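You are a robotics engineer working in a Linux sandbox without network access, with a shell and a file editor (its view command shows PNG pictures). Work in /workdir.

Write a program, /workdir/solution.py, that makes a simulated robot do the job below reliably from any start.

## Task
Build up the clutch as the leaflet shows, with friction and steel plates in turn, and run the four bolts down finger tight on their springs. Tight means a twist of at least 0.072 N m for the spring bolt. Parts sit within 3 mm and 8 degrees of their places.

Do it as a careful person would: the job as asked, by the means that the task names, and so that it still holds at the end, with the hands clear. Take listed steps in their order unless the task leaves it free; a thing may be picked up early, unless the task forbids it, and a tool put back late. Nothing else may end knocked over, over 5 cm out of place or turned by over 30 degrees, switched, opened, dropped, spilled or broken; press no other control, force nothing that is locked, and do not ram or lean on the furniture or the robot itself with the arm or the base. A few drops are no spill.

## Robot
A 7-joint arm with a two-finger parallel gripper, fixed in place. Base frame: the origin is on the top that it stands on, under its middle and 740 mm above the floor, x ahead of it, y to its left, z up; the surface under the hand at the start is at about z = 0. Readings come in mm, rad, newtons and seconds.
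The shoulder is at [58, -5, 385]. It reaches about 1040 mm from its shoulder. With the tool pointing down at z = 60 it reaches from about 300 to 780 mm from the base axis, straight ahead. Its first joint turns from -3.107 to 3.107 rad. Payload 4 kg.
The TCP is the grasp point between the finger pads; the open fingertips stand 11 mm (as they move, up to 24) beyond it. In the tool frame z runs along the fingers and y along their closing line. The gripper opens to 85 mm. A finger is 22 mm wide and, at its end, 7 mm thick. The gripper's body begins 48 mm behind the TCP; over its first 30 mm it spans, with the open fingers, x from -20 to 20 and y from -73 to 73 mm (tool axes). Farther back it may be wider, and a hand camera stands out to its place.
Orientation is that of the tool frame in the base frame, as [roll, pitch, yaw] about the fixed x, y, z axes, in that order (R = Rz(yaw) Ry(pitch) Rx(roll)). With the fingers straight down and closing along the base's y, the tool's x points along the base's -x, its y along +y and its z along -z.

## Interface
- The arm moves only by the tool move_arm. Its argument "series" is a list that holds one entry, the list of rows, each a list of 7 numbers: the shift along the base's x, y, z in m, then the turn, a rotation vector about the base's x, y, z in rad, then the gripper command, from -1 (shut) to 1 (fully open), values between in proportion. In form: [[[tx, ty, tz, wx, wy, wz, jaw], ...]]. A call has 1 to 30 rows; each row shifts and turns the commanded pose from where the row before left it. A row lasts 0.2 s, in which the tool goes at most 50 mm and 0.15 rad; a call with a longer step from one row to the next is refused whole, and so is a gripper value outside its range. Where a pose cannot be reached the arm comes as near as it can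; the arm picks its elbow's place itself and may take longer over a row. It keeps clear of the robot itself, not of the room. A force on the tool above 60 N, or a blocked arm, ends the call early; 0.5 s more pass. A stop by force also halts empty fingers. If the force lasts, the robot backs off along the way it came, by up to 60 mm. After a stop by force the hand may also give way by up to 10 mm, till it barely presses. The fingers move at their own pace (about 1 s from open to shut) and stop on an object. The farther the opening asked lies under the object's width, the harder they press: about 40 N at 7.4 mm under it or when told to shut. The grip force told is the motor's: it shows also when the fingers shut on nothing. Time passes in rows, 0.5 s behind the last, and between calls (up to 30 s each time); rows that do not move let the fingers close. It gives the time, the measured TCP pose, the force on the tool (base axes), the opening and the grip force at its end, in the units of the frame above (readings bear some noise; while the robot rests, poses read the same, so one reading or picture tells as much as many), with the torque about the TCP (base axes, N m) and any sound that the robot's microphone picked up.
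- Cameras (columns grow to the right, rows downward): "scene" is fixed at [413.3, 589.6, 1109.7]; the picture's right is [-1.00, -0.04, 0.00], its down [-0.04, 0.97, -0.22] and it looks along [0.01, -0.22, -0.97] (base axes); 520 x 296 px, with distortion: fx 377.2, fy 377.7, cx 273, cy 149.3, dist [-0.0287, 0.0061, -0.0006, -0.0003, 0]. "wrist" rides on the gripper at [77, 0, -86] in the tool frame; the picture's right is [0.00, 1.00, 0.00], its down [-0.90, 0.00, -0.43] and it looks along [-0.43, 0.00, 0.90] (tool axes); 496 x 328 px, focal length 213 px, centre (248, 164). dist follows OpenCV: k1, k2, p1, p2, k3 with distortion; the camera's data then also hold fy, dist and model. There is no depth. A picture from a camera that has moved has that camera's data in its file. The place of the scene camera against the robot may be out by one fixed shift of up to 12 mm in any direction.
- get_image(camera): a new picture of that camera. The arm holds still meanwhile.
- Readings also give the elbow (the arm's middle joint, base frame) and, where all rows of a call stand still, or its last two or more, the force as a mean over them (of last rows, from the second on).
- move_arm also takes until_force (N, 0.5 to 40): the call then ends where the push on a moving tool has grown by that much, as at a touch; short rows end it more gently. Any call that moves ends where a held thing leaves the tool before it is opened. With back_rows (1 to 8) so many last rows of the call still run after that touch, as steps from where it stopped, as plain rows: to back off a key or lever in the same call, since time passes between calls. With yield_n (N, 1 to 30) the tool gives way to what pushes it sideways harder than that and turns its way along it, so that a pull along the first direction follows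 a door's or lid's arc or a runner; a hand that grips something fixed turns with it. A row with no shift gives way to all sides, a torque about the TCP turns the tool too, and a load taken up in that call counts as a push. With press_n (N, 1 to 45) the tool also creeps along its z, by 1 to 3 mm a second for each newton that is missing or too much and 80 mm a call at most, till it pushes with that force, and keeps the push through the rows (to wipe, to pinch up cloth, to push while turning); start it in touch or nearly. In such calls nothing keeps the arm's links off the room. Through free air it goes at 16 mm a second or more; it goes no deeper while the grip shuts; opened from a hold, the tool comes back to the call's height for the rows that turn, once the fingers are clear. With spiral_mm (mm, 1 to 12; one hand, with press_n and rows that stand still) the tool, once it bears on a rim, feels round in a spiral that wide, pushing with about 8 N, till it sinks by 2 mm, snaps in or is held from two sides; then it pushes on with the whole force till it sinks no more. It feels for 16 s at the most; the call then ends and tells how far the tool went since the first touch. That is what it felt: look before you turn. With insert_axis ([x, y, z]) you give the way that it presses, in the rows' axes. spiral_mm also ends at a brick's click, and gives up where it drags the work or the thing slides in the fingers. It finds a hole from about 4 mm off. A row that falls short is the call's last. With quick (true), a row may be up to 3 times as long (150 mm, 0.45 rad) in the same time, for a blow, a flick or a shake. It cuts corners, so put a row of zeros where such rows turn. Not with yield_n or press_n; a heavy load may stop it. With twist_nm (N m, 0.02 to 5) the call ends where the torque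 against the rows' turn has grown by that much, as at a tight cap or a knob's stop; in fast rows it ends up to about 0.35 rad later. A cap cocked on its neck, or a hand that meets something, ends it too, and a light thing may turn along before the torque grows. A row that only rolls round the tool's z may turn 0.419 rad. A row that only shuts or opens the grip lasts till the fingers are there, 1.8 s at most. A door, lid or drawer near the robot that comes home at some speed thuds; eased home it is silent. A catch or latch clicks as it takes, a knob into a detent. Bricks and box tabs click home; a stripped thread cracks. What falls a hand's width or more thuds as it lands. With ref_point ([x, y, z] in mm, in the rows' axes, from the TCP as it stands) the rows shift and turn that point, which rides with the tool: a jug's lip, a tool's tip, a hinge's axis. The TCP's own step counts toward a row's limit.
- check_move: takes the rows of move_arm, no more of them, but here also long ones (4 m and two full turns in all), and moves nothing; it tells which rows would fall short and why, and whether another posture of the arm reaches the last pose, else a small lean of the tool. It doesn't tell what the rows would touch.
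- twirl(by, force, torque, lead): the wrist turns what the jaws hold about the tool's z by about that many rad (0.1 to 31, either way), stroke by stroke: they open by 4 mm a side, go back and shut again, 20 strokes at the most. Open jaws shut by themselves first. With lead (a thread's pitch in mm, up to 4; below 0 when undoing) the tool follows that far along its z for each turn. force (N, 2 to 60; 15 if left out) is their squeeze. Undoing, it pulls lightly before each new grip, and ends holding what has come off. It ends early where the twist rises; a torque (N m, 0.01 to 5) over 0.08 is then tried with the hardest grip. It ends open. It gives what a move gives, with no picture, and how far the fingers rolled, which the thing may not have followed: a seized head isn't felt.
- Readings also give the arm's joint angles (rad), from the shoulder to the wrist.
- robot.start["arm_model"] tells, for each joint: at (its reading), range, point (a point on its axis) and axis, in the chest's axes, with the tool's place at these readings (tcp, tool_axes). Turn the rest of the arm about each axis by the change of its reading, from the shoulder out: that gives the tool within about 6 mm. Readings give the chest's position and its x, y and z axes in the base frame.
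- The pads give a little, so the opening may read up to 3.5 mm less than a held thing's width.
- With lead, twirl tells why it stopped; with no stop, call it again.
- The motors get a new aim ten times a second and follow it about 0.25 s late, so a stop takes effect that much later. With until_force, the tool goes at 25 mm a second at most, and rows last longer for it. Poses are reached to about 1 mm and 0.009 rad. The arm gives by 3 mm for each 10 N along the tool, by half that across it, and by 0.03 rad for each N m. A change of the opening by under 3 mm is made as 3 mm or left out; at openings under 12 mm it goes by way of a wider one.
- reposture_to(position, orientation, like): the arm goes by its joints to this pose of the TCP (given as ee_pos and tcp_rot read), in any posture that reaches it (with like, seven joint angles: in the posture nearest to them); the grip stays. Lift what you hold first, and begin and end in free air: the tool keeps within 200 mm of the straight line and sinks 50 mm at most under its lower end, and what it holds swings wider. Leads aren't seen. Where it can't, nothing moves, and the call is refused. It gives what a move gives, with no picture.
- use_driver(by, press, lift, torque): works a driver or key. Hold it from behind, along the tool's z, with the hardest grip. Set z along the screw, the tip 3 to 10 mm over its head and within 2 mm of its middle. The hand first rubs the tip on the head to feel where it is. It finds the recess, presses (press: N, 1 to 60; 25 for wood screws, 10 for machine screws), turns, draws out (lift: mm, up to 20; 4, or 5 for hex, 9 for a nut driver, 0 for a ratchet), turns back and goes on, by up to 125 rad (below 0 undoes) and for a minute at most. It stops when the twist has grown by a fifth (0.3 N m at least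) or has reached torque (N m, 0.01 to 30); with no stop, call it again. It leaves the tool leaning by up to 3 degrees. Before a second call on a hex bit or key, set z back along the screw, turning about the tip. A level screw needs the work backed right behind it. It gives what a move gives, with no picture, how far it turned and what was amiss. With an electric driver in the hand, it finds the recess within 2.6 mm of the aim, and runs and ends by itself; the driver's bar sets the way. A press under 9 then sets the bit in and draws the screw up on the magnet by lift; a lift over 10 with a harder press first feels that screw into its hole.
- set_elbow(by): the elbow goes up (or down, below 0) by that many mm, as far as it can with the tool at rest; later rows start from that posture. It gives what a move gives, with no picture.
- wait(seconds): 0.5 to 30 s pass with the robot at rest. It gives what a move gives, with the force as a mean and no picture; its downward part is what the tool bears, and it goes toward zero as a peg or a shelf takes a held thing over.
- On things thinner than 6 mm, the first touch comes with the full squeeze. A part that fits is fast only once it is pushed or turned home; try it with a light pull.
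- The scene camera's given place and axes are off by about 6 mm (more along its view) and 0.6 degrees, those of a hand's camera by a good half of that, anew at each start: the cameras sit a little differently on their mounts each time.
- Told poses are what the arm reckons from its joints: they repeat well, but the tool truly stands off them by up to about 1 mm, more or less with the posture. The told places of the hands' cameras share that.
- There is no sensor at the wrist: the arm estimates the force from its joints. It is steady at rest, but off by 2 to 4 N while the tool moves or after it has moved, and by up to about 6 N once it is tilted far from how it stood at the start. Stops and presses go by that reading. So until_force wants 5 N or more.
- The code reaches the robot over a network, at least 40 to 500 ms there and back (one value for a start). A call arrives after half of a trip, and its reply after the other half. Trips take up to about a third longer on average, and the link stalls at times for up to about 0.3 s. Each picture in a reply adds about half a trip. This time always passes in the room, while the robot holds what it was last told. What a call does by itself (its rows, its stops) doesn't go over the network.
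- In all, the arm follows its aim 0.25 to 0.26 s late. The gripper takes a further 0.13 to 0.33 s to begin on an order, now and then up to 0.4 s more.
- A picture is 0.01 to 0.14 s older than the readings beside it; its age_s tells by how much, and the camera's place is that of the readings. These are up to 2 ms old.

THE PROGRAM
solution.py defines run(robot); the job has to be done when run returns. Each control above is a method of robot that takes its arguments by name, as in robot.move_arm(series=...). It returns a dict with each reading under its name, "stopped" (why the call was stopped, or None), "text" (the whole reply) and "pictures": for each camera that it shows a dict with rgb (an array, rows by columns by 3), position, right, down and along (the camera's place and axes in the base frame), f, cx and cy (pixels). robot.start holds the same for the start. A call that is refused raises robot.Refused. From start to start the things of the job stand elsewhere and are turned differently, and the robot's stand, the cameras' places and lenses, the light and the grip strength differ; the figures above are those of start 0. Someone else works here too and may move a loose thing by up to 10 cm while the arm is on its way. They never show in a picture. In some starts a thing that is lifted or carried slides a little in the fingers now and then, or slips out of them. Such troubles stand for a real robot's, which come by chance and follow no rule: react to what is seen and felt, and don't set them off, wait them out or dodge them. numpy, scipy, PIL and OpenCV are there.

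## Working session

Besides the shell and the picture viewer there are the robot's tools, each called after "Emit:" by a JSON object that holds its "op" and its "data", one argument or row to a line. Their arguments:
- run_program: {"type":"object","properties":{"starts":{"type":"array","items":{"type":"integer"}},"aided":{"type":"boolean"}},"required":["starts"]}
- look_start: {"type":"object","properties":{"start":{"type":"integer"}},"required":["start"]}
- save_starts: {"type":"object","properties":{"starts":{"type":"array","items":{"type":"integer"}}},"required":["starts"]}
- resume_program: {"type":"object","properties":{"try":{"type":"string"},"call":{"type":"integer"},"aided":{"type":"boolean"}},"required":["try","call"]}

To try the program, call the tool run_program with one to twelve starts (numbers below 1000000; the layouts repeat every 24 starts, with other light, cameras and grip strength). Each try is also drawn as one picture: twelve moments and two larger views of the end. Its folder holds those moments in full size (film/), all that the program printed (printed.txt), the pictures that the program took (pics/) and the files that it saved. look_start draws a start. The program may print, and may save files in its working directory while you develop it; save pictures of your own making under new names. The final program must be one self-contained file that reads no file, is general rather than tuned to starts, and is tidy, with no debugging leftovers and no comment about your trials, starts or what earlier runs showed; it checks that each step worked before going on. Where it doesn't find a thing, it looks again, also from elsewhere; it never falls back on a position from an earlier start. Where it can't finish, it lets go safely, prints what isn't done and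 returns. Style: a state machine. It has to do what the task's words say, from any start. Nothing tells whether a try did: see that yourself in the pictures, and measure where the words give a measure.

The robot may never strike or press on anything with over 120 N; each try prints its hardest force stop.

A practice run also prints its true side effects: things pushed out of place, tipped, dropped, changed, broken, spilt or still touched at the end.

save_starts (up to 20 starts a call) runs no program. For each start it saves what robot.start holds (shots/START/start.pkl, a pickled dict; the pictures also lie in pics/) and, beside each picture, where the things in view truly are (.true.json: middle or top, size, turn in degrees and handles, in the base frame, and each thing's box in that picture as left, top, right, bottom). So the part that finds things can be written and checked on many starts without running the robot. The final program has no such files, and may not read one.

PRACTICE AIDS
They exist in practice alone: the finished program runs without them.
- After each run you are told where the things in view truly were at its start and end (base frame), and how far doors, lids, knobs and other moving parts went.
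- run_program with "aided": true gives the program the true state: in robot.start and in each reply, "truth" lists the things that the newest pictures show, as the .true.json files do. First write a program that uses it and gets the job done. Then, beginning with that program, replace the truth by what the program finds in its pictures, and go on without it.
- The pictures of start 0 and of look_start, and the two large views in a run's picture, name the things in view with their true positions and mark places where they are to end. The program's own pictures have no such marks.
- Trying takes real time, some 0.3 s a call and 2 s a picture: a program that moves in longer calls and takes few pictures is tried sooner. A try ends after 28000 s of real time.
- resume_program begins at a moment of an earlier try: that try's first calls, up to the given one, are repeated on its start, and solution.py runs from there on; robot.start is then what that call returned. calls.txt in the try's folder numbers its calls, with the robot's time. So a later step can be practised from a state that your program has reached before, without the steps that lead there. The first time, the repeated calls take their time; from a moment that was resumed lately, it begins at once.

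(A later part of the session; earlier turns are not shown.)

```bash
cd /workdir && cat src/d_shapes.py
```

```text
# ---------------------------------------------------------------------------------------------
# The fixed things: basket, leaflet, spring block and plate rests
# ---------------------------------------------------------------------------------------------

BASE_HALF, BASE_TOP = (78.0, 72.0), 7.0
FLANGE_TOP, HUB_TOP, RIM_TOP, POST_TOP = 41.8, 57.7, 67.0, 85.9
POSTS = [vec(x * 19.85, y * 19.85, POST_TOP) for x, y in ((1, 1), (-1, -1), (-1, 1), (1, -1))]
POST_HOLES = arc(3.06, POST_TOP, 16, centre=POSTS[0][:2]).repeated(4)
BASE_OUTLINE = rectangle(*BASE_HALF, BASE_TOP, 24, wall=BASE_TOP)
RIM_OUTLINE = (arc(58.9, RIM_TOP, 5, 0.2, PI / 4 - 0.2)
               + arc(61.5, RIM_TOP, 5, 0.2, PI / 4 - 0.2)).repeated(8)
BASKET_OUTLINE = (POST_HOLES + BASE_OUTLINE + RIM_OUTLINE + arc(37.9, HUB_TOP, 40)
                  + arc(6.7, 52.3, 16))


def basket_hiders(pose):
    return [Tube(pose, 74, 9, 20), Tube(pose, 61, 0, RIM_TOP - 1, 59),
            Tube(pose, 41, 0, HUB_TOP - 1, 38.5)] + [
        Tube(pose @ level(*post[:2]), 5.5, 0, POST_TOP - 1) for post in POSTS]


def basket_template(x, y):
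    inside = (np.abs(x) < BASE_HALF[0]) & (np.abs(y) < BASE_HALF[1])
    around = (np.abs(x) < BASE_HALF[0] + 15) & (np.abs(y) < BASE_HALF[1] + 15)
    r = np.hypot(x, y)
    return [(inside & (r > 77), 1.0), (around & ~inside, -1.5), (r < 50, -1.0)]


def redness(picture):
    return ramp(picture.red, 0.7, 0.95)


def spot_baskets(picture):
    """Rough poses of what may be the basket on its red base, the likeliest first."""
    grid = Grid((100, 0), 800, 4.0, BASE_TOP)
    red, _ = grid.mosaic([picture], redness)
    found = grid.matches(red, basket_template, 130, np.radians(np.arange(0, 180, 6)), 6, 120)
    ranked = []
    for score, pose in found:
        around = pose(125 * heading(np.linspace(0, 2 * PI, 60)))
        on_mat = (picture.at(picture.warm, around) < -0.05).mean()
        if score > 0.08 and 250 < flat_distance(pose.p, SHOULDER) < 700:
            ranked.append((score * (0.2 + on_mat), level(*pose.p[:2], 0, pose.yaw)))
    return [pose for _, pose in sorted(ranked, key=lambda item: -item[0])]


def locate_basket(picture, near):
    """The basket's pose in a picture from above, or None."""
    grid = Grid(near, 220, 2.0, BASE_TOP)
    red, _ = grid.mosaic([picture], redness)
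    score, rough = grid.matches(red, basket_template, 130, np.radians(np.arange(0, 180, 3)), 1, 1)[0]
    fits = [fit_outline([picture], BASE_OUTLINE, level(*rough.p[:2], 0, rough.yaw + turn),
                        freedoms((10, 10, 8, 0, 0, 0.1)), (4, 3, 2, 1.5), basket_hiders)
            for turn in (0, PI / 2)]
    pose, share = max(fits, key=lambda fit: fit[1])
    if score < 0.15 or share < 0.45:
        return None
    pose, share = fit_outline([picture], BASKET_OUTLINE, pose, freedoms((5, 5, 8, 0.02, 0.02, 0.03)),
                              (2, 1.5), basket_hiders)
    return level(*pose.p[:2], 0, pose.yaw) if share > 0.52 else None


def calibrate(pictures, basket, mount):
    """The basket's pose, the share of its edges that fit, and the error of the camera's mount."""
    marks = BASKET_OUTLINE.points[::8]
    sightings = []
    for picture in pictures:
        picture.camera = picture.told @ mount
        pose = slide_outline([picture], BASKET_OUTLINE, basket, 24, 1.5, basket_hiders)
        pose, share = fit_outline([picture], BASKET_OUTLINE, pose, freedoms((9, 9, 9, 0.02, 0.02, 0.03)),
                                  (3, 2, 2, 1.5), basket_hiders)
        if share > 0.5:
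            sightings.append((picture, picture.camera.local(pose(marks))))
    if len(sightings) < 3:
        return basket, 0.0, mount

    def unpack(x):
        return level(x[0], x[1], 0, x[2]), Pose(x[3:6], rot(x[6:]))

    def misses(x):
        pose, error = unpack(x)
        return np.concatenate([x[3:6] / 5, x[6:] / 0.01] + [
            ((picture.told @ error).local(pose(marks)) - seen).ravel() * 0.2
            for picture, seen in sightings])

    first = np.r_[basket.p[:2], basket.yaw, mount.p, rotvec_of(mount.R)]
    basket, mount = unpack(optimize.least_squares(misses, first, loss="soft_l1", x_scale="jac").x)
    for picture in pictures:
        picture.camera = picture.told @ mount
    return fit_outline(pictures, BASKET_OUTLINE, basket, freedoms((9, 9, 0, 0, 0, 0.05)), (2, 1.5, 1.5),
                       basket_hiders, mount)


def mat_colour(picture, basket):
    """The colour of the bench mat: the middle of the bluer half of what lies round the basket."""
    points = Grid(basket.p, 260, 6.0, 0).points.reshape(-1, 3)
    colours = picture.at(picture.smooth, points[picture.sees(points)])
    blue = np.log((colours[:, 2] + 6) / (colours[:, 0] + 6))
    return np.median(colours[blue > np.median(blue)], axis=0)


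LEAFLET_HALF, LEAFLET_LONG, LEAFLET_LEAN = 210.0, 305.0, np.radians(30)
LEAFLET_SLOPE = Pose(np.zeros(3), rot(vec(PI / 2 + LEAFLET_LEAN, 0, 0)))


def leaflet_solid(pose, margin=0.0):
    """The leaflet whose foot is along the pose's x and which leans back toward its -y."""
    return Box(pose @ LEAFLET_SLOPE @ level(0, LEAFLET_LONG / 2, 60 - margin),
               (LEAFLET_HALF + margin, LEAFLET_LONG / 2 + margin / 4, 60))


def face_leaflet(pictures, basket):
    """The basket's pose turned so that the leaflet is on its -y side, or None if unclear."""
    x, y = np.meshgrid(np.linspace(-130, 130, 30), np.linspace(15, 130, 15))
    sheet = (level(0, -158) @ LEAFLET_SLOPE)(np.stack([x, y, 0 * x], -1).reshape(-1, 3))
    scores = []
    for quarter in range(4):
        points = basket.turned(quarter * PI / 2)(sheet)
        shares = []
        for picture in pictures:
            seen = points[picture.sees(points)]
            paper = ((picture.at(picture.bright, seen) > 0.35) & (picture.at(picture.warm, seen) > 0.25)
                     & (picture.at(picture.warm, seen) < 0.85))
            shares.append(paper.sum() / max(len(seen), 150))
        scores.append(np.mean(shares))
    best = int(np.argmax(scores))
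    return basket.turned(best * PI / 2) if scores[best] > 0.15 else None


def locate_leaflet(pictures, basket):
    """The pose of the middle of the leaflet's foot, or None."""
    sheet = rectangle(LEAFLET_HALF, LEAFLET_LONG / 2, 0, 30).moved(
        LEAFLET_SLOPE @ level(0, LEAFLET_LONG / 2))
    poses = [basket @ level(x, y, 2) for x in np.arange(-150, 151, 3) for y in range(-180, -139, 3)]
    poses.sort(key=lambda pose: flat_distance(pose.p, basket((0, -158, 0))))
    pose, share = fit_outline(pictures, sheet, poses[scan_outline(pictures, sheet, poses).argmax()],
                              freedoms((9, 9, 3, 0.03, 0.01, 0.08)), (5, 4, 3, 2, 1.5))
    return pose if share > 0.55 else None


BLOCK_HALF, BLOCK_TOP = (108.0, 40.0), 20.0
WIDE_HOLE = vec(92, 23, BLOCK_TOP)
BLOCK_HOLES = sum((arc(3.5, BLOCK_TOP, 10, centre=(x, 23)) for x in (-92, -46, 0, 46)),
                  arc(5, BLOCK_TOP, 14, centre=WIDE_HOLE[:2]))
BLOCK_OUTLINE = rectangle(*BLOCK_HALF, BLOCK_TOP, 20) + BLOCK_HOLES


def locate_block(pictures, near, half, hiders):
    """The pose of the wooden block that holds the springs, or None."""
    def template(x, y):
        beyond = np.maximum(np.abs(x) - BLOCK_HALF[0], np.abs(y) - BLOCK_HALF[1])
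        return [(beyond < 0, 1.0), ((beyond > 4) & (beyond < 20), -1.0)]

    grid = Grid(near, half, 3.0, BLOCK_TOP)
    wood, _ = grid.mosaic(pictures, brownish)
    score, rough = grid.matches(wood, template, 145, np.radians(np.arange(0, 180, 3)), 1, 1)[0]
    fits = []
    for pose in (level(*rough.p[:2], 0, rough.yaw + turn) for turn in (0, PI)):
        pose = slide_outline(pictures, BLOCK_OUTLINE, pose, 8, 2, lambda _: hiders)
        fits.append(fit_outline(pictures, BLOCK_OUTLINE, pose, freedoms((6, 6, 0, 0, 0, 0.06)), (4, 3, 2, 1.5),
                                lambda _: hiders))
    pose, share = max(fits, key=lambda fit: scan_outline(pictures, BLOCK_HOLES, [fit[0]])[0])
    return pose if score > 0.4 and share > 0.4 else None
```

```bash
cd /workdir && cat src/e_parts.py
```

```text
# ---------------------------------------------------------------------------------------------
# The loose parts: their shapes and colours, and how they are found in pictures
# ---------------------------------------------------------------------------------------------

def greyish(picture):
    return ramp(picture.warm, 0.12, 0.24) * ramp(picture.warm, 0.62, 0.48)


def brownish(picture):
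    return ramp(picture.warm, 0.4, 0.6) * ramp(picture.red, 0.85, 0.7)


def bluish(picture):
    return ramp(picture.warm, -0.1, -0.32)


def brassy(picture):
    share = np.maximum(ramp(picture.yellow - 1.3 * picture.red, 0.06, 0.26),
                       ramp(picture.yellow, 0.6, 0.75) * ramp(picture.red, 0.5, 0.42))
    share *= ramp(picture.yellow, 0.15, 0.35)
    shine = ramp(picture.bright, 0.5, 0.8) * ramp(picture.yellow, 0.2, 0.3)
    return np.maximum(share, shine * (cv2.dilate(share, np.ones((3, 3))) > 0.5))


def coppery(picture):
    return (ramp(picture.yellow - 0.2 * picture.red, 0.14, 0.34) * ramp(picture.red, 0.2, 0.42)
            * ramp(picture.yellow - 1.3 * picture.red, 0.25, 0.1))


def grey_or_red(picture):
    return np.maximum(greyish(picture), ramp(picture.red - picture.yellow, 0.03, 0.12))


def off_mat(picture):
    return np.maximum(ramp(np.abs(picture.warm), 0.12, 0.26), ramp(picture.red, 0.1, 0.2))


@dataclass(eq=False)
class Kind:
    """A kind of part. All are turned about their own z; drums are (radius, low, high[, bore])."""
    name: str
    count: int
    drums: list
    colour: callable
    rests: tuple = (0,)                      # the tilts, in degrees, at which it lies still
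    circles: Outline = None                  # edges that are the same at any turn about z
    marks: Outline = None                    # edges that show the turn
    repeats: int = 1                         # how often they repeat round z

    @property
    def radius(self):
        return max(drum[0] for drum in self.drums)

    @property
    def middle(self):
        return UP * (self.drums[0][1] + self.drums[-1][2]) / 2

    @property
    def outline(self):
        return self.circles if self.marks is None else self.circles + self.marks

    def pieces(self, sunk=False):
        """Convex pieces for its patch of colour, which is a little smaller than the part.

        The foot of a part that is sunk in a hole is left out.
        """
        ends = self.drums[0][1] + 1.0, self.drums[-1][2] - 0.5
        return [Tube(NO_SHIFT, radius - 0.6, *np.clip((low, high), *ends)).pieces()[0]
                for radius, low, high in (self.drums[1:] if sunk else self.drums)]

    def points(self):
        return np.vstack([piece for solid in self.solids(NO_SHIFT) for piece in solid.pieces()])

    def resting(self, place, R, floor):
        """Its pose with its origin over a place when it rests on a level floor."""
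        return Pose(vec(*place[:2], floor - (self.points() @ R[2]).min()), R)

    def solids(self, pose):
        return [Tube(pose, *drum) for drum in self.drums]

    def own_hiders(self, pose):
        return [Tube(pose, 16, 7, 17)] if self is PRESSURE else []


def tab(inner, outer, half, z, wall):
    return (stroke((inner, -half, z), (outer, -half, z), 2) + stroke((outer, half, z), (inner, half, z), 2)
            + stroke((outer, -half, z), (outer, half, z), 4, wall))


FRICTION = Kind("friction plate", 4, [(55.8, 0, 3, 45), (61.7, 0, 3, 55)], brownish,
                circles=arc(45, 3, 64, wall=-3), repeats=8,
                marks=(tab(56.5, 61.7, 6, 3, 3) + arc(55.8, 3, 6, 0.14, PI / 4 - 0.14, 3)).repeated(8))
STEEL = Kind("steel plate", 3, [(55.5, 0, 2, 42)], greyish,
             circles=arc(55.5, 2, 72, wall=2), repeats=12,
             marks=(arc(44.6, 2, 3, -0.09, 0.09, -2) + arc(42, 2, 3, 0.15, PI / 6 - 0.15, -2)
                    + stroke((42.4, 5, 2), (43.8, 5, 2), 1)
                    + stroke((42.4, -5, 2), (43.8, -5, 2), 1)).repeated(12))
PRESSURE = Kind("pressure plate", 1, [(55, 0, 6.3), (16.6, 6.3, 18.3)], greyish,
                circles=arc(55, 6.3, 72, wall=6.3) + arc(16.6, 18.3, 24) + arc(13.3, 18.3, 24),
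                marks=arc(6.1, 5.5, 16, centre=POSTS[0][:2]).repeated(4), repeats=4)
BEARING = Kind("release bearing", 1, [(13, 0, 8)], grey_or_red,
               circles=arc(13, 8, 32, wall=8) + arc(10.64, 8, 32) + arc(7.23, 8, 24) + arc(4.9, 8, 16))
PIN = Kind("lifter pin", 1, [(4.2, 0, 14.5), (7.5, 14.5, 23)], coppery, rests=(0, 77, 90, 180))
SPRING = Kind("spring", 4, [(8.5, 0, 27)], bluish, rests=(0, 90))
BOLT = Kind("bolt", 4, [(2.7, -13.5, 0), (9.5, 0, 1.2), (6.5, 1.2, 9)], brassy, rests=(0, 61, 110, 180))
PLATES = (FRICTION, STEEL, PRESSURE)
KINDS = PLATES + (BEARING, SPRING, BOLT, PIN)


@dataclass(eq=False)
class Part:
    kind: Kind
    pose: Pose
    measured: bool = False                   # False while only its middle is roughly known

    @property
    def middle(self):
        return self.pose(self.kind.middle)

    def solids(self):
        if self.measured or self.kind in PLATES:
            return self.kind.solids(self.pose)
        return [Tube(Pose(self.middle), 13, -13, 13)]


def spot_plates(kind, pictures, centre, half):
    """Scores and middles of what looks like plates of a kind."""
    def template(x, y):
        r = np.hypot(x, y)
        if kind is PRESSURE:
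            return [(r < 52, 1.0), ((r > 60) & (r < 72), -1.0)]
        return [((r > 46) & (r < 54), 1.0), ((r > 25) & (r < 39), -0.7), ((r > 62) & (r < 72), -0.5)]

    found = []
    for height in (3, 14):
        grid = Grid(centre, half, 2.5, height + kind.middle[2])
        found += grid.matches(grid.mosaic(pictures, kind.colour)[0], template, 75, [0], 8, 30)
    return [(score, pose.p) for score, pose in found]


def spot_small(kind, pictures, hiders, heights):
    """Scores and middles of lone patches of a kind's colour that the pictures agree on."""
    shares = [cv2.GaussianBlur(kind.colour(picture) * picture.free, (0, 0), 1.0) for picture in pictures]
    circle = heading(np.arange(12) * PI / 6)[:, :2]

    def scores(picture, share, places):
        size = picture.focal[0] * (kind.radius + 1) / np.maximum(picture.camera.local(places)[:, 2], 50)
        inner, outer = (sample(share, picture.project(places)[:, None] + k * size[:, None, None] * circle)
                        for k in (0.55, 2.1))
        return inner.mean(1) - 0.5 * (outer.mean(1) + outer.max(1))

    places = []
    for picture, share in zip(pictures, shares):
        rays = picture.rays(np.argwhere(share > 0.3)[:, ::-1])
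        rays = rays[rays[:, 2] < -0.35]
        on_table = picture.camera.p + rays * ((15 - picture.camera.p[2]) / rays[:, 2:])
        score = scores(picture, share, on_table)
        for k in strongest(score, on_table, 20, 30, least=0.12):
            places += [picture.camera.p + rays[k] * (z - picture.camera.p[2]) / rays[k, 2] for z in heights]
    if not places:
        return []
    places, total, weight = np.array(places), 0.0, 0.15
    for picture, share in zip(pictures, shares):
        trust = picture.sees(places, hiders) * np.minimum(
            1, (350 / np.linalg.norm(places - picture.camera.p, axis=1)) ** 3)
        total, weight = total + trust * scores(picture, share, places), weight + trust
    return list(zip(total / weight - 0.001 * places[:, 2], places))


def strongest(scores, places, apart, count, least):
    """The indices of the best scores whose places lie apart."""
    scores, found = np.array(scores, float), []
    while len(found) < count and len(scores) and scores.max() > least:
        found.append(int(scores.argmax()))
        scores[flat_distance(places, places[found[-1]]) < apart] = -9
    return found


def fit_edges(kind, pictures, middle, hiders):
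    """The pose of a flat part near a place and the share of its edges that fit."""
    lean, fits = 0.12 * (kind is not BEARING), []
    for rise in (0, -5, 5):
        pose = Pose(middle - kind.middle + rise * UP)
        pose = slide_outline(pictures, kind.circles, pose, 9, 1.5, lambda _: hiders)
        pose, _ = fit_outline(pictures, kind.circles, pose, freedoms((6, 6, 6, lean, lean, 0)),
                              (7, 5, 4, 3, 2) if lean else (2,), lambda _: hiders)
        if kind.marks is not None:
            poses = [pose.turned(turn) for turn in np.arange(0, 2 * PI / kind.repeats, 0.015)]
            pose = poses[scan_outline(pictures, kind.marks, poses, lambda _: hiders).argmax()]
        fits.append(fit_outline(pictures, kind.outline, pose, freedoms((4, 4, 4, lean, lean, lean / 2)),
                                (2.5, 2, 1.5, 1.5), lambda at: hiders + kind.own_hiders(at)))
    return max(fits, key=lambda fit: fit[1])


def fit_small(kind, pictures, middle, hiders, alike, floors):
    """The pose of a small part near a place and how well its silhouette fits.

    It is set down on one of the floors, given by their heights, if it is near enough to one.
    """
    patches = [Patch(picture, middle, 19, kind.colour, hiders, alike) for picture in pictures]
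    fits = []
    for tilt in np.radians(kind.rests):
        lying, sunk = 0.1 < tilt < 3, kind is BOLT and tilt == 0
        pieces = kind.pieces(sunk)
        centre = UP * (3 if sunk else 1) if kind is BOLT else kind.middle
        turns = [rot_z(yaw) @ rot_y(tilt) for yaw in np.arange(0, 2 * PI if lying else 0.1, PI / 9)]
        poses = sorted((Pose(middle - R @ centre, R) for R in turns),
                       key=lambda pose: -sum(patch.overlap(pieces, pose) for patch in patches))
        for pose in poses[:1] + [other for other in poses if other.axis @ poses[0].axis < 0.4][:1]:
            pose, quality = fit_silhouette(patches, pieces, pose, freedoms((6, 6, 6, 0, 0, 0.6 * lying)))
            lowest = pose.p[2] if sunk else pose(kind.points())[:, 2].min()
            gap = min((floor - lowest for floor in floors if floor > 15 or not sunk), key=abs)
            if abs(gap) < 3:
                pose, quality = fit_silhouette(patches, pieces, pose.shifted(gap * UP),
                                               freedoms((4, 4, 0, 0, 0, 0.3 * lying)))
            fits.append((pose, quality - 0.08 * (abs(gap) >= 3)))
    return max(fits, key=lambda fit: fit[1])
```

```bash
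cd /workdir && cat src/f_bench.py src/g_eyes.py
```

```text
# ---------------------------------------------------------------------------------------------
# What is known of the bench
# ---------------------------------------------------------------------------------------------

STATION_HALF = 490.0                         # from the basket to the next work place, either way


def basket_solids(pose):
    corners = [Tube(pose @ level(66 * x, 60 * y), 6.5, 0, 12.5) for x in (-1, 1) for y in (-1, 1)]
    return ([Box(pose, (*BASE_HALF, BASE_TOP + 1)), Tube(pose, 69, 0, 19), Tube(pose, 61.5, 0, FLANGE_TOP),
             Tube(pose, 61.5, 0, RIM_TOP, 58.9), Tube(pose, 44, 0, HUB_TOP)] + corners
            + [Tube(pose @ level(*post[:2]), 5.5, 0, POST_TOP) for post in POSTS])


class Bench:
    """The fixed things and the parts. In the basket's frame the leaflet stands toward -y."""

    def __init__(self, headroom):
        self.basket = self.leaflet = self.block = None
        self.loose, self.fitted = [], []
        self.headroom = headroom             # the hand stays above this until the bench is known
        self.overview = []                   # pictures that show the whole station
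        self.empty = []                      # (kind, place) where a close look found no such part

    def block_solid(self):
        return Box(self.block, (*BLOCK_HALF, BLOCK_TOP))

    def fixtures(self):
        found = basket_solids(self.basket)
        found.append(leaflet_solid(self.basket @ level(0, -150), 90) if self.leaflet is None
                     else leaflet_solid(self.leaflet))
        if self.block is not None:
            found.append(self.block_solid())
            found += [Tube(self.block @ level(x, -23), 6, 0, 27) for x in (-92, -46, 0, 46)]
        return found

    def surroundings(self):
        """Room that is kept clear: behind the leaflet, and over the neighbouring work places."""
        zones = [Box(self.basket @ level(0, -845), (3000, 500, 3000))]
        for side in (-1, 1):
            zones += [Box(self.basket @ level(side * (start + 500), front - 500), (500, 500, height))
                      for start, front, height in ((STATION_HALF, 500, 25), (STATION_HALF, -30, 105),
                                                   (STATION_HALF + 120, -130, 290))]
        return zones

    def things(self, but=None):
        return self.fixtures() + [solid for part in self.loose + self.fitted if part is not but
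                                  for solid in part.solids()]

    def obstacles(self, but=None):
        """All that the arm must not touch."""
        return STAND + self.surroundings() + self.things(but)

    def airspace(self):
        """The obstacles for free travel, with a layer over the bench for what is not known."""
        layer = Tube(level(*SHOULDER[:2]), 3000, 0, self.headroom, 200 if self.headroom > 150 else -1e3)
        return [layer] + (STAND if self.basket is None else self.obstacles())

    def hiders(self, place, but=None):
        """The solids near a place that may hide it, shrunk a little so as not to hide too much."""
        return [Shrunk(solid, 0.7) for solid in self.things(but) if solid.distance(place) < 130]

    def alike(self, part):
        """The solids whose colour may be taken for that of a part."""
        if part.kind is not PIN:
            return []
        return [self.block_solid()] + [
            solid for other in self.loose if other.kind in (FRICTION, BOLT) and other.measured
            for solid in other.solids()]

    def parts(self, kind):
        return [part for part in self.loose if part.kind is kind]

    def missing(self, kind):
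        return kind.count - sum(part.kind is kind for part in self.loose + self.fitted)

    def candidates(self, kind, pictures):
        """Parts that the pictures suggest and that are not yet known, the likeliest first."""
        hiders = [Tube(self.basket, 61, 0, 40), Tube(self.basket, 61, 0, RIM_TOP, 59),
                  leaflet_solid(self.leaflet)]
        if kind in PLATES:
            found = spot_plates(kind, pictures, self.basket.p, STATION_HALF + 130)
        else:
            found = spot_small(kind, pictures, hiders, (4, 10, 18, 24, 33, 50, 70))
        if kind is BEARING:
            found.append((0.9, self.block((92, -23, 24))))
        apart = 40 if kind in PLATES else 14
        rivals = [part.middle for part in self.loose + self.fitted if part.kind is kind
                  or (part.kind in PLATES[:2]) == (kind in PLATES[:2]) and part.kind is not PRESSURE
                  and kind is not PRESSURE]
        rivals += [place for other, place in self.empty if other is kind]
        found = [(score - 0.3 * (abs(self.basket.local(place)[0]) > STATION_HALF), place)
                 for score, place in found
                 if clearance(STAND + hiders, place[None], table=False) > 0
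                 and all(flat_distance(place, other) > apart for other in rivals)]
        ranked = []
        for k in strongest([f[0] for f in found], np.array([f[1] for f in found]), apart, kind.count + 3, 0.2):
            score, place = found[k]
            part = Part(kind, Pose(place - kind.middle))
            if kind.circles is not None:
                near = sorted((picture for picture in pictures if picture.sees(place, hiders)),
                              key=lambda picture: np.linalg.norm(picture.camera.p - place))[:3]
                pose, share = fit_edges(kind, near, place, hiders) if near else (None, 0.0)
                if share < 0.45:
                    continue
                score *= share
                part.pose = pose if kind in PLATES else part.pose
            ranked.append((score, part))
        return [part for _, part in sorted(ranked, key=lambda item: -item[0])]

    def take_stock(self, pictures, kinds=KINDS):
        for kind in kinds:
            if self.missing(kind):
                self.loose += self.candidates(kind, pictures)[:self.missing(kind)]

    def measure(self, part, pictures):
        """Fits a part to close pictures of its place; tells whether it is there."""
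        kind, place = part.kind, part.middle
        hiders = self.hiders(place, part)
        if kind in PLATES:
            found = [(score, at) for score, at in spot_plates(kind, pictures, place, 120) if score > 0.2]
        else:
            found = spot_small(kind, pictures, hiders, np.arange(2, max(45, place[2] + 25), 3))
        found = [(score - flat_distance(at, place) / 150, at) for score, at in found
                 if flat_distance(at, place) < 25]
        if found:
            place = max(found, key=lambda item: item[0])[1]
        if kind.circles is None:
            floors = [0] + [top for solid, top in ((self.fixtures()[0], BASE_TOP + 1),
                                                   (self.block_solid(), BLOCK_TOP))
                            if solid.distance(place * [1, 1, 0]) < 8]
            pose, quality = fit_small(kind, pictures, place, hiders, self.alike(part), floors + [99])
        else:
            pose, quality = fit_edges(kind, pictures, place, hiders)
        if quality > 0.55:
            part.pose, part.measured = pose, True
        return quality > 0.55

    def clutter(self, pictures, place):
        """The low things near a place, such as rails, that are not among the known solids."""
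        grid = Grid(place, 110, 1.5, 10)
        known = [solid for solid in self.things() if solid.distance(place) < 220]
        free, marked = False, False
        for picture in pictures:
            seen = picture.at(picture.free * ~picture.cover(known, 2), grid.points) > 0.99
            other = picture.at(off_mat(picture), grid.points) > 0.5
            free, marked = free | seen & ~other, marked | seen & other
        marked = ndimage.binary_opening(marked & ~free, np.ones((2, 2)))
        return Clutter(grid.points[0, 0], grid.cell, marked, 12.5)

    def free_spots(self, radius, near, but=None):
        """Places on the bare mat with room all round and in easy reach, the best first."""
        grid = Grid(self.basket.p, STATION_HALF, 5.0, 0)
        other, seen = grid.mosaic(self.overview, off_mat)
        room = grid.cell * ndimage.distance_transform_edt(np.pad(seen & (other < 0.5), 1))[1:-1, 1:-1]
        places, room = grid.points[::2, ::2].reshape(-1, 3), room[::2, ::2].ravel()
        for part in self.loose:
            if part is not but:
                room = np.minimum(room, flat_distance(places, part.middle) - part.kind.radius - 5)
        tall = clearance(STAND + [leaflet_solid(self.leaflet), Tube(self.basket, 62, 0, 90)],
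                         places[:, None] + 60 * UP, table=False)
        cost = (np.maximum(0, np.abs(flat_distance(places, SHOULDER) - 460) - 60) / 100
                + flat_distance(places, near) / 400 + np.maximum(0, 170 - tall) / 60
                + np.maximum(0, radius + 30 - room) / 40)
        return places[strongest(np.where(room > radius, -cost, -9), places, 70, 4, -8)]


# ---------------------------------------------------------------------------------------------
# Looking
# ---------------------------------------------------------------------------------------------

class Eyes:
    """Aims the hand camera, and fills the bench with what it sees."""

    def __init__(self, arm, bench):
        self.arm, self.bench = arm, bench
        self.mount = NO_SHIFT                # where the hand camera is, from where it is told to be
        self.mat = None

    def snap(self):
        data = self.arm.robot.get_image(camera="wrist")["pictures"]["wrist"]
        return Picture(data, self.mount, self.arm.pose, self.arm.opening, self.mat)

    @staticmethod
    def aim(target, distance, yaw, slant):
        """The tool's pose for a view toward yaw, slant off the vertical, clear of the fingers."""
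        R = rot_z(yaw) @ rot_y(0.33 - slant) @ tool_down(0)
        sight = heading(yaw) * np.sin(slant) - UP * np.cos(slant)
        return Pose(target - distance * sight - R @ CAMERA_ON_TOOL.p, R)

    def look(self, target, distance, slant=0.2, yaw=None, hiders=(), unlike=()):
        """Takes a picture of a place, from as near to the wished view as the arm can get.

        The view is not blocked by the hiders, and differs from those of the pictures in unlike.
        """
        arm, solids, views = self.arm, self.bench.airspace(), []
        for way, lean, span in itertools.product(np.arange(16) * PI / 8 + (yaw or 0.0),
                                                 np.arange(-0.35, 1.0, 0.15), (1.0, 1.2, 1.5)):
            pose = self.aim(target, span * distance, way, lean)
            sight = unit(pose(CAMERA_ON_TOOL.p) - target)
            cost = 1.5 * abs(abs(lean) - slant) + 0.3 * (lean < 0) + 2.5 * (span - 1)
            cost += 0 if yaw is None else abs(wrap(way - yaw))
            cost += 0.15 * np.arccos(np.clip((np.sum(pose.R * arm.pose.R) - 1) / 2, -1, 1))
            cost += sum(3 * max(0, 1.3 * slant - np.arccos(min(1, sight @ unit(other.camera.p - target))))
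                        for other in unlike)
            views.append((cost, pose))
        way = np.linspace(0, 1, 40)[4:, None]
        ranked = []
        for cost, pose in sorted(views, key=lambda view: view[0]):
            if len(ranked) >= 4 and cost > min(item[0] for item in ranked):
                break
            if (arm.hand_gaps(pose.p[None], pose.R[None], solids)[0] < 8 or 0 > clearance(
                    list(hiders) + STAND, target + way * (pose(CAMERA_ON_TOOL.p) - target), 6, False)):
                continue
            best = arm.choose(pose, solids, arm.joints)
            if best:
                ranked.append((cost + 0.5 * best[0], pose))
        for _, pose in sorted(ranked, key=lambda item: item[0])[:4]:
            try:
                arm.travel(pose)
            except NoWay:
                continue
            return self.snap()
        raise NoWay("no view of a place")

    def look_round(self, views):
        """Pictures for those of the views, given as arguments of look, that can be had."""
        pictures = []
        for view in views:
            try:
                pictures.append(self.look(*view))
            except NoWay:
                continue
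        return pictures

    def find_basket(self):
        """Finds the basket and returns a picture of it from above."""
        scene = Picture(self.arm.robot.get_image(camera="scene")["pictures"]["scene"])
        places = [pose.p for pose in sorted(spot_baskets(scene), key=lambda pose: pose.p[0] < 150)]
        places += [SHOULDER * [1, 1, 0] + 470 * heading(turn) for turn in (0, 0.6, -0.6, 1.2, -1.2)]
        for place in places:
            for picture in self.look_round([(place, 440, 0.1)]):
                basket = locate_basket(picture, place)
                if basket is None:
                    continue
                self.mat = mat_colour(picture, basket)
                picture.set_mat(self.mat)
                scene.set_mat(mat_colour(scene, basket))
                self.bench.basket = face_leaflet([picture, scene], basket)
                if self.bench.basket is not None:
                    return picture
        raise Trouble("the clutch basket was not found")

    def learn_station(self):
        """Finds the fixed things, and the error of the hand camera's mount by views of the basket."""
        bench = self.bench
        pictures = [self.find_basket()]
        bench.headroom = 110
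        outward = bearing_of(bench.basket.p - SHOULDER)
        for height, distance, views in ((50, 300, ((0.45, 1), (0.45, -1), (0.45, 0))),
                                        (70, 190, ((0.5, 1), (0.5, -1), (0.5, 0), (0.1, 0)))):
            pictures += self.look_round((bench.basket.p + height * UP, distance, slant,
                                         outward + side * PI / 2, bench.fixtures()[-1:])
                                        for slant, side in views)
            bench.basket, share, self.mount = calibrate(pictures, bench.basket, self.mount)
            bench.leaflet = locate_leaflet(pictures, bench.basket)
            bench.headroom = 90
        if share < 0.5:
            raise Trouble("the basket could not be measured")
        bench.overview = pictures + self.survey()
        bench.leaflet = locate_leaflet(bench.overview, bench.basket)
        if bench.leaflet is None:
            raise Trouble("the leaflet was not found")
        bench.block = locate_block(bench.overview, bench.basket.p, STATION_HALF, bench.fixtures())
        if bench.block is None:
            raise Trouble("the spring block was not found")
        bench.take_stock(bench.overview)
        bench.headroom = 24

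    def survey(self, radius=300, turn=0.0):
        """Pictures of the whole station."""
        hiders = [leaflet_solid(self.bench.leaflet or self.bench.basket @ level(0, -158))]
        places = [self.bench.basket(radius * heading(turn + k * PI / 4)) for k in range(5)]
        if flat_distance(places[0], self.arm.pose.p) > flat_distance(places[-1], self.arm.pose.p):
            places.reverse()
        return self.look_round((place, 400, 0.2, None, hiders) for place in places)

    def inspect(self, part):
        """Measures a part in close pictures and returns them, or None if it is not there."""
        bench, kind, pictures = self.bench, part.kind, []
        distance, slant = (215, 0.35) if kind in PLATES else (165, 0.62)
        for _ in range(3):
            hiders = bench.hiders(part.middle, part)
            blocking = [solid for solid in hiders if solid.distance(part.middle + 30 * UP) < 60]
            pictures.append(self.look(part.middle + 4 * UP, distance, slant, None, blocking, pictures))
            if len(pictures) > 1 and bench.measure(part, pictures):
                return pictures
        return None
```

```bash
cd /workdir && cat devbase.py dev2.py build.py lib.py
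```

```text
import pickle
LOG=[]; TAG=['']
def snap(self):
    r=self.arm.robot.get_image(camera="wrist"); data=r["pictures"]["wrist"]
    LOG.append(dict(data={k:v for k,v in data.items() if k!='rgb'},tool=(self.arm.pose.p,self.arm.pose.R),opening=self.arm.opening,mount=(self.mount.p,self.mount.R),mat=self.mat,truth=r.get('truth'),q=self.arm.joints,time=self.arm.reading['time'],tag=TAG[0]))
    return Picture(data, self.mount, self.arm.pose, self.arm.opening, self.mat)
Eyes.snap=snap
np.set_printoptions(suppress=True,linewidth=200)
def run(robot):
    try: body(robot)
    except Exception:
        import traceback; print(traceback.format_exc())
    pickle.dump(LOG,open('log.pkl','wb'))
    print('\n'*40+' '*3000)
def setup(robot,s=None):
    arm=Arm(robot); eyes=Eyes(arm)
    if s is None: s=min(KNOWN,key=lambda s:flat_distance(KNOWN[s]['start'],arm.pose.p))
    k=KNOWN[s]; b=level(*k['b'][:2],0,k['b'][2]); eyes.mount=Pose(vec(*k['m'][:3]),rot(k['m'][3:])); eyes.mat=vec(*k['mat'])
    sol=STAND+[leaflet_solid(level(*k['lf'][:2],2,k['lf'][2])),Tube(b,75,0,68),Tube(b,34,0,87),Box(b@level(-900,-67,0),(430,25,100)),Box(b@level(-840,-260,0),(220,110,270)),Box(b@level(0,160,0),(115,45,47))]
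    arm.solids=lambda:sol
    return s,k,arm,eyes,b
def pr(arm,tag=''):
    r=arm.reading; print(tag,r['time'],r['ee_pos'],r['tcp_rot'],'w',r['grip_width'],r['grasp_force'],'F',r['contact_force'],'M',r['moment'],(r['stopped'] or '')[:90],{k:v for k,v in r.items() if k not in ('stopped','text','time','ee_pos','tcp_rot','contact_force','moment','grip_width','grasp_force','joint angles','elbow',"joints allow a turn about the tool's z of",'chest position','chest axes','truth','pictures') and not k.startswith('stopped') and not k.startswith('hardest')} or '')
def tr(name,near=None,d=70):
    out=[t for t in LOG[-1]['truth'] or [] if name in t['name'] and (near is None or flat_distance(t['centre'],near)<d)]
    for t in out: print('   T',t['name'],t['centre'],t['yaw'],t['tilt'])
    return out
def body(robot):
    bench=Bench(min(265,robot.start['ee_pos'][2]-40)); arm=Arm(robot,bench.airspace); eyes=Eyes(arm,bench)
    print({k:v for k,v in robot.check_move(series=[[[0,0,0.001,0,0,0,1]]]).items() if k!='truth'})
    TAG[0]='cal'; eyes.learn_station(); b=bench.basket
    LOG[-1]['basket']=(b.p,b.R,eyes.mount.p,eyes.mount.R); LOG[-1]['more']=(bench.leaflet.p,bench.leaflet.R,bench.block.p,bench.block.R)
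    print(arm.reading['time'],[(p.kind.name[:3],b.local(p.middle).round().astype(int).tolist()) for p in bench.loose])
    arm.set_jaws(85)
    for part in bench.parts(BOLT)+bench.parts(PIN)+bench.parts(SPRING)[:1]+bench.parts(BEARING):
        pics=[]; TAG[0]=(part.kind.name,part.middle.tolist())
        blocking=[s for s in bench.hiders(part.middle,part) if s.distance(part.middle+30*UP)<60]
        for k in range(3):
            try: pics.append(eyes.look(part.middle+4*UP,165,.62,None,blocking,pics))
            except Trouble as e: print(part.kind.name,e)
        print(part.kind.name,arm.reading['time'],[(int(np.linalg.norm(p.camera.p-part.middle)),round(float(np.arccos(unit(p.camera.p-part.middle)[2])),2)) for p in pics])
import sys,glob
src=''.join(open(f).read() for f in sorted(glob.glob('/workdir/src/*.py')))
for extra in sys.argv[1:]: src+='\n'+open(extra).read()
open('/workdir/solution.py','w').write(src.rstrip()+'\n'); compile(src,'s','exec')
import glob,pickle,json,time
for _f in sorted(glob.glob('/workdir/src/*.py')): exec(compile(open(_f).read(),_f,'exec'))
from util import mont
def start(s): return pickle.load(open(f'/workdir/shots/{s}/start.pkl','rb'))
def show(pic,pts=None,sc=2,box=None,mask=False,col=(0,255,0)):
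    im=pic.rgb.copy()
    if mask: im[...,0]+=60*(1-pic.free)
    im=cv2.resize(np.clip(im,0,255).astype(np.uint8)[...,::-1],None,fx=sc,fy=sc,interpolation=cv2.INTER_CUBIC)
    if pts is not None:
        uv=(pic.project(pts)+.5)*sc-.5
        for u,v in uv:
            if 0<=u<im.shape[1]-1 and 0<=v<im.shape[0]-1: im[int(round(v)),int(round(u))]=col; im[int(round(v)),int(round(u))+(sc>1)-(u>im.shape[1]-3)]=col
        if box:
            m=np.median(uv,0).astype(int); im=cv2.getRectSubPix(im,(2*box,2*box),(float(m[0]),float(m[1])))
    return im
def lab(im,t): cv2.putText(im,str(t),(3,14),0,.45,(0,255,255),1); return im
def loadlog(d,mount=None,keep=lambda l:True):
    L=pickle.load(open(d+'/log.pkl','rb')); fs=sorted(glob.glob(d+'/pics/*_wrist.png'))[-len(L):]
    cal=[l['basket'] for l in L if 'basket' in l]
    out=[]
    for l,f in zip(L,fs):
        if not keep(l): continue
        data=dict(l['data'],rgb=cv2.imread(f)[...,::-1].copy())
        m=mount or (Pose(*cal[-1][2:]) if cal else Pose(*l['mount']))
        p=Picture(data,m,Pose(*l['tool']),l['opening'],L[-1]['mat']); p.log=l; p.file=f; out.append(p)
    return out,(Pose(*cal[-1][:2]) if cal else None)
np.set_printoptions(suppress=True,linewidth=200)
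def loadcal(run):
    P,b=loadlog(run); C=[p for p in P if p.log['tag'] in ('top','cal')][-8:]
    b,sh,m=calibrate(C,b,NO_SHIFT)
    for p in P: p.camera=p.told@m
    return P,b,m
import os
def rundir(s): return sorted(d for d in glob.glob(f'/workdir/runs/*_start{s}') if os.path.basename(d)[:3] in ('009','010','011'))[-1]
def dataset(s):
    P,b=loadlog(rundir(s)); 
    T=[]
    for p in P:
        for t in p.log['truth'] or []:
            if all(t['name']!=u['name'] or flat_distance(t['centre'],u['centre'])>5 for u in T): T.append(t)
    return P,b,T
def ortho(p,pose,hx,hy,z,res):
    x,y=np.meshgrid(np.arange(-hx,hx+1e-6,res),np.arange(hy,-hy-1e-6,-res))
    uv=p.project(pose(np.stack([x,y,0*x+z],-1))).astype(np.float32)
    im=np.clip(cv2.remap(p.rgb,uv,None,cv2.INTER_CUBIC),0,255).astype(np.uint8)[...,::-1].copy()
    return im
def ticks(im,hx,hy,res,step):
    for v in np.arange(-(hx//step)*step,hx,step): cv2.line(im,(int((v+hx)/res),0),(int((v+hx)/res),8),(0,255,0)); cv2.putText(im,'%d'%v,(int((v+hx)/res)-8,20),0,.35,(0,255,0))
    for v in np.arange(-(hy//step)*step,hy,step): cv2.line(im,(0,int((hy-v)/res)),(8,int((hy-v)/res)),(0,255,0)); cv2.putText(im,'%d'%v,(10,int((hy-v)/res)+4),0,.35,(0,255,0))
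    return im
def measure(pics,make,par,free,reaches=(3,2,1.5,1,1),shift=.7):
    par=dict(par); off=np.zeros((len(pics),3))
    for reach in reaches:
        o=make(par); obs=[]
        for p,d in zip(pics,off):
            X=o.points+d; seen=p.sees(X); n,of,v=p.find_edges(X,o.tangents,reach); obs.append((seen&v,p.project(X)+n*of[:,None],n))
        def res(x):
            o=make(dict(par,**dict(zip(free,x)))); D=x[len(free):].reshape(-1,3)
            return np.concatenate([((p.project(o.points+d)-uv)*n).sum(1)[ok] for p,d,(ok,uv,n) in zip(pics,D,obs)]+[D.ravel()*shift*4])
        r=optimize.least_squares(res,np.r_[[par[k] for k in free],off.ravel()],loss='cauchy',f_scale=.4,max_nfev=12); par.update(zip(free,r.x)); off=r.x[len(free):].reshape(-1,3)
    print({k:round(float(par[k]),2) for k in free},'med',np.median(abs(r.fun)).round(2))
    return par,off
exec(open('/workdir/known.py').read())
def dataset(s):
    k=KNOWN[s]; m=Pose(vec(*k['m'][:3]),rot(k['m'][3:])); P,_=loadlog(rundir(s),m); b=level(*k['b'][:2],0,k['b'][2])
    T=[]
    for p in P:
        for t in p.log['truth'] or []:
            if all(t['name']!=u['name'] or flat_distance(t['centre'],u['centre'])>5 for u in T): T.append(t)
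    return P,b,T
def leaf(s): k=KNOWN[s]; return level(*k['lf'][:2],2,k['lf'][2])
def close(s,run='014',name=None):
    P,b=loadlog(f'/workdir/runs/{run}_start{s}',keep=lambda l:name is None or l['tag'][0]==name); L=pickle.load(open(f'/workdir/runs/{run}_start{s}/log.pkl','rb')); more=[l['more'] for l in L if 'more' in l][0]
    B=Bench(24); B.basket=b; B.leaflet=Pose(*more[:2]); B.block=Pose(*more[2:]); B.overview=[p for p in P if p.log['tag']=='cal']
    G={}
    for p in P:
        if isinstance(p.log['tag'],tuple): G.setdefault(str(p.log['tag']),[]).append(p)
    T=[]
    for p in P:
        for t in p.log['truth'] or []:
            if all(t['name']!=u['name'] or flat_distance(t['centre'],u['centre'])>5 for u in T): T.append(t)
    T+=[t for t in [dict(name=n,centre=c,yaw=y,tilt=t) for n,c,y,t in KNOWN[s]['T']] if all(t['name']!=u['name'] or flat_distance(t['centre'],u['centre'])>5 for u in T)]
    out=[]
    for Q in G.values():
        kind=[k for k in KINDS if k.name==Q[0].log['tag'][0]][0]; c=vec(*Q[0].log['tag'][1])
        t=[t for t in T if flat_distance(t['centre'],c)<15 and t['name'].split()[-1]==kind.name.split()[-1]]
        out.append((kind,c,Q,t[0] if t else None))
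    return B,out
def crop(p,c,half=35,sc=3):
    im=cv2.getRectSubPix(p.rgb[...,::-1].astype(np.uint8).copy(),(2*half,2*half),tuple(map(float,p.project(c))))
    return cv2.resize(im,None,fx=sc,fy=sc,interpolation=cv2.INTER_CUBIC)
```

```bash
cd /workdir && ls runs | tail -20 && ls runs/014_start0 runs/014_start0/film && cat runs/014_start0/printed.txt | cut -c1-400 | head -20; python - <<'E'
exec(open('lib.py').read())
for s in (10,11):
    L=pickle.load(open(f'runs/014_start{s}/log.pkl','rb'))
    seen={}
    for i,l in enumerate(L):
        for t in l['truth'] or []:
            if 'pin' in t['name'] or 'bolt' in t['name']:
                k=(t['name'],tuple(t['centre']),t['tilt'])
                seen.setdefault(k,[]).append(i)
    for k,v in seen.items(): print(s,k,v)
print({k:v for k,v in L[0]['truth'][0].items()})
E
```

```text
011_start23
011_start5
011_start8
012_start12
012_start14
012_start7
013_start12
013_start14
014_start0
014_start1
014_start10
014_start11
014_start12
014_start16
014_start19
014_start20
014_start22
014_start23
014_start4
014_start8
runs/014_start0:
calls.txt
film
film.png
log.pkl
pics
printed.txt
solution.py

runs/014_start0/film:
00_0s.png
01_16s.png
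02_40s.png
03_55s.png
04_67s.png
05_89s.png
06_108s.png
07_123s.png
08_138s.png
09_161s.png
10_180s.png
11_190s.png
{'stopped': None, 'text': 'every row is in reach', 'every row is in reach': '', 'pictures': {}}
69.3 [('fri', [386, -40, 16]), ('fri', [231, -39, 14]), ('fri', [389, 115, 14]), ('fri', [233, 117, 14]), ('ste', [-217, 44, 13]), ('ste', [-197, 199, 14]), ('ste', [-344, 217, 17]), ('pre', [-372, 176, 20]), ('rel', [-98, 168, 24]), ('spr', [-53, 173, 33]), ('spr', [86, 184, 33]), ('spr', [-6, 176, 33]), ('spr', [40, 179, 33]), ('bol', [-46, -92, 4]), ('bol', [9, -127, 4]), ('bol', [34, -89, 4]),
bolt 98.4 [(162, 0.52), (161, 0.66), (162, 0.51)]
bolt 114.4 [(161, 0.51), (161, 0.66), (162, 0.52)]
bolt 129.4 [(162, 0.51), (161, 0.51), (196, 0.52)]
bolt 158.4 [(162, 0.66), (163, 0.51), (162, 0.22)]
lifter pin 167.9 [(162, 0.51), (161, 0.66), (162, 0.66)]
spring 179.9 [(162, 0.51), (161, 0.65), (162, 0.51)]
release bearing 190.3 [(162, 0.52), (161, 0.66), (162, 0.51)]











10 ('lifter pin', (479.0, 314.0, 12.0), 180) [0, 1, 2, 3, 4, 5, 6, 7, 8, 9, 10, 11, 12, 13, 14, 15, 16, 17, 18, 19, 20, 21, 22, 23, 24, 25]
10 ('spring bolt', (112.0, 249.0, 10.0), 112) [0, 1, 2, 3, 4, 5, 6, 7, 8, 9, 10, 11, 12, 13, 14, 15, 16, 17, 18, 19, 20, 21, 22, 23, 24, 25, 26, 27, 28, 29, 30, 31, 32, 33]
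10 ('spring bolt', (116.0, 300.0, 10.0), 107) [0, 1, 2, 3, 4, 5, 6, 7, 8, 9, 10, 11, 12, 13, 14, 15, 16, 17, 18, 19, 20, 21, 22, 23, 24, 25, 26, 27, 28, 29, 30, 31, 32, 33]
10 ('lifter pin', (483.0, 380.0, 12.0), 180) [26, 27, 28, 29, 30, 31, 32, 33]
11 ('lifter pin', (524.0, -430.0, 12.0), 0) [0, 1, 2, 3, 4, 5, 6, 7, 8, 9, 10, 11, 12, 13, 14, 15, 16, 17, 18, 19, 20, 21, 22, 23, 24, 25, 26, 27, 28, 29, 30, 31, 32, 33]
11 ('spring bolt', (529.0, -389.0, 10.0), 112) [0, 1, 2, 3, 4, 5, 6, 7, 8, 9, 10, 11, 12, 13, 14, 15, 16, 17, 18, 19, 20, 21, 22, 23, 24, 25, 26, 27, 28, 29, 30, 31, 32, 33]
11 ('spring bolt', (146.0, -260.0, 10.0), 112) [0, 1, 2, 3, 4, 5, 6, 7, 8, 9, 10, 11, 12, 13, 14, 15, 16, 17, 18, 19, 20, 21, 22, 23, 24, 25, 26, 27, 28, 29, 30, 31, 32, 33]
{'name': 'friction plate', 'centre': [345.0, -760.0, 14.0], 'size': [124.0, 124.0, 3.0], 'yaw': 110.0, 'tilt': 0, 'foot_top_z': [12.0, 15.0]}
```

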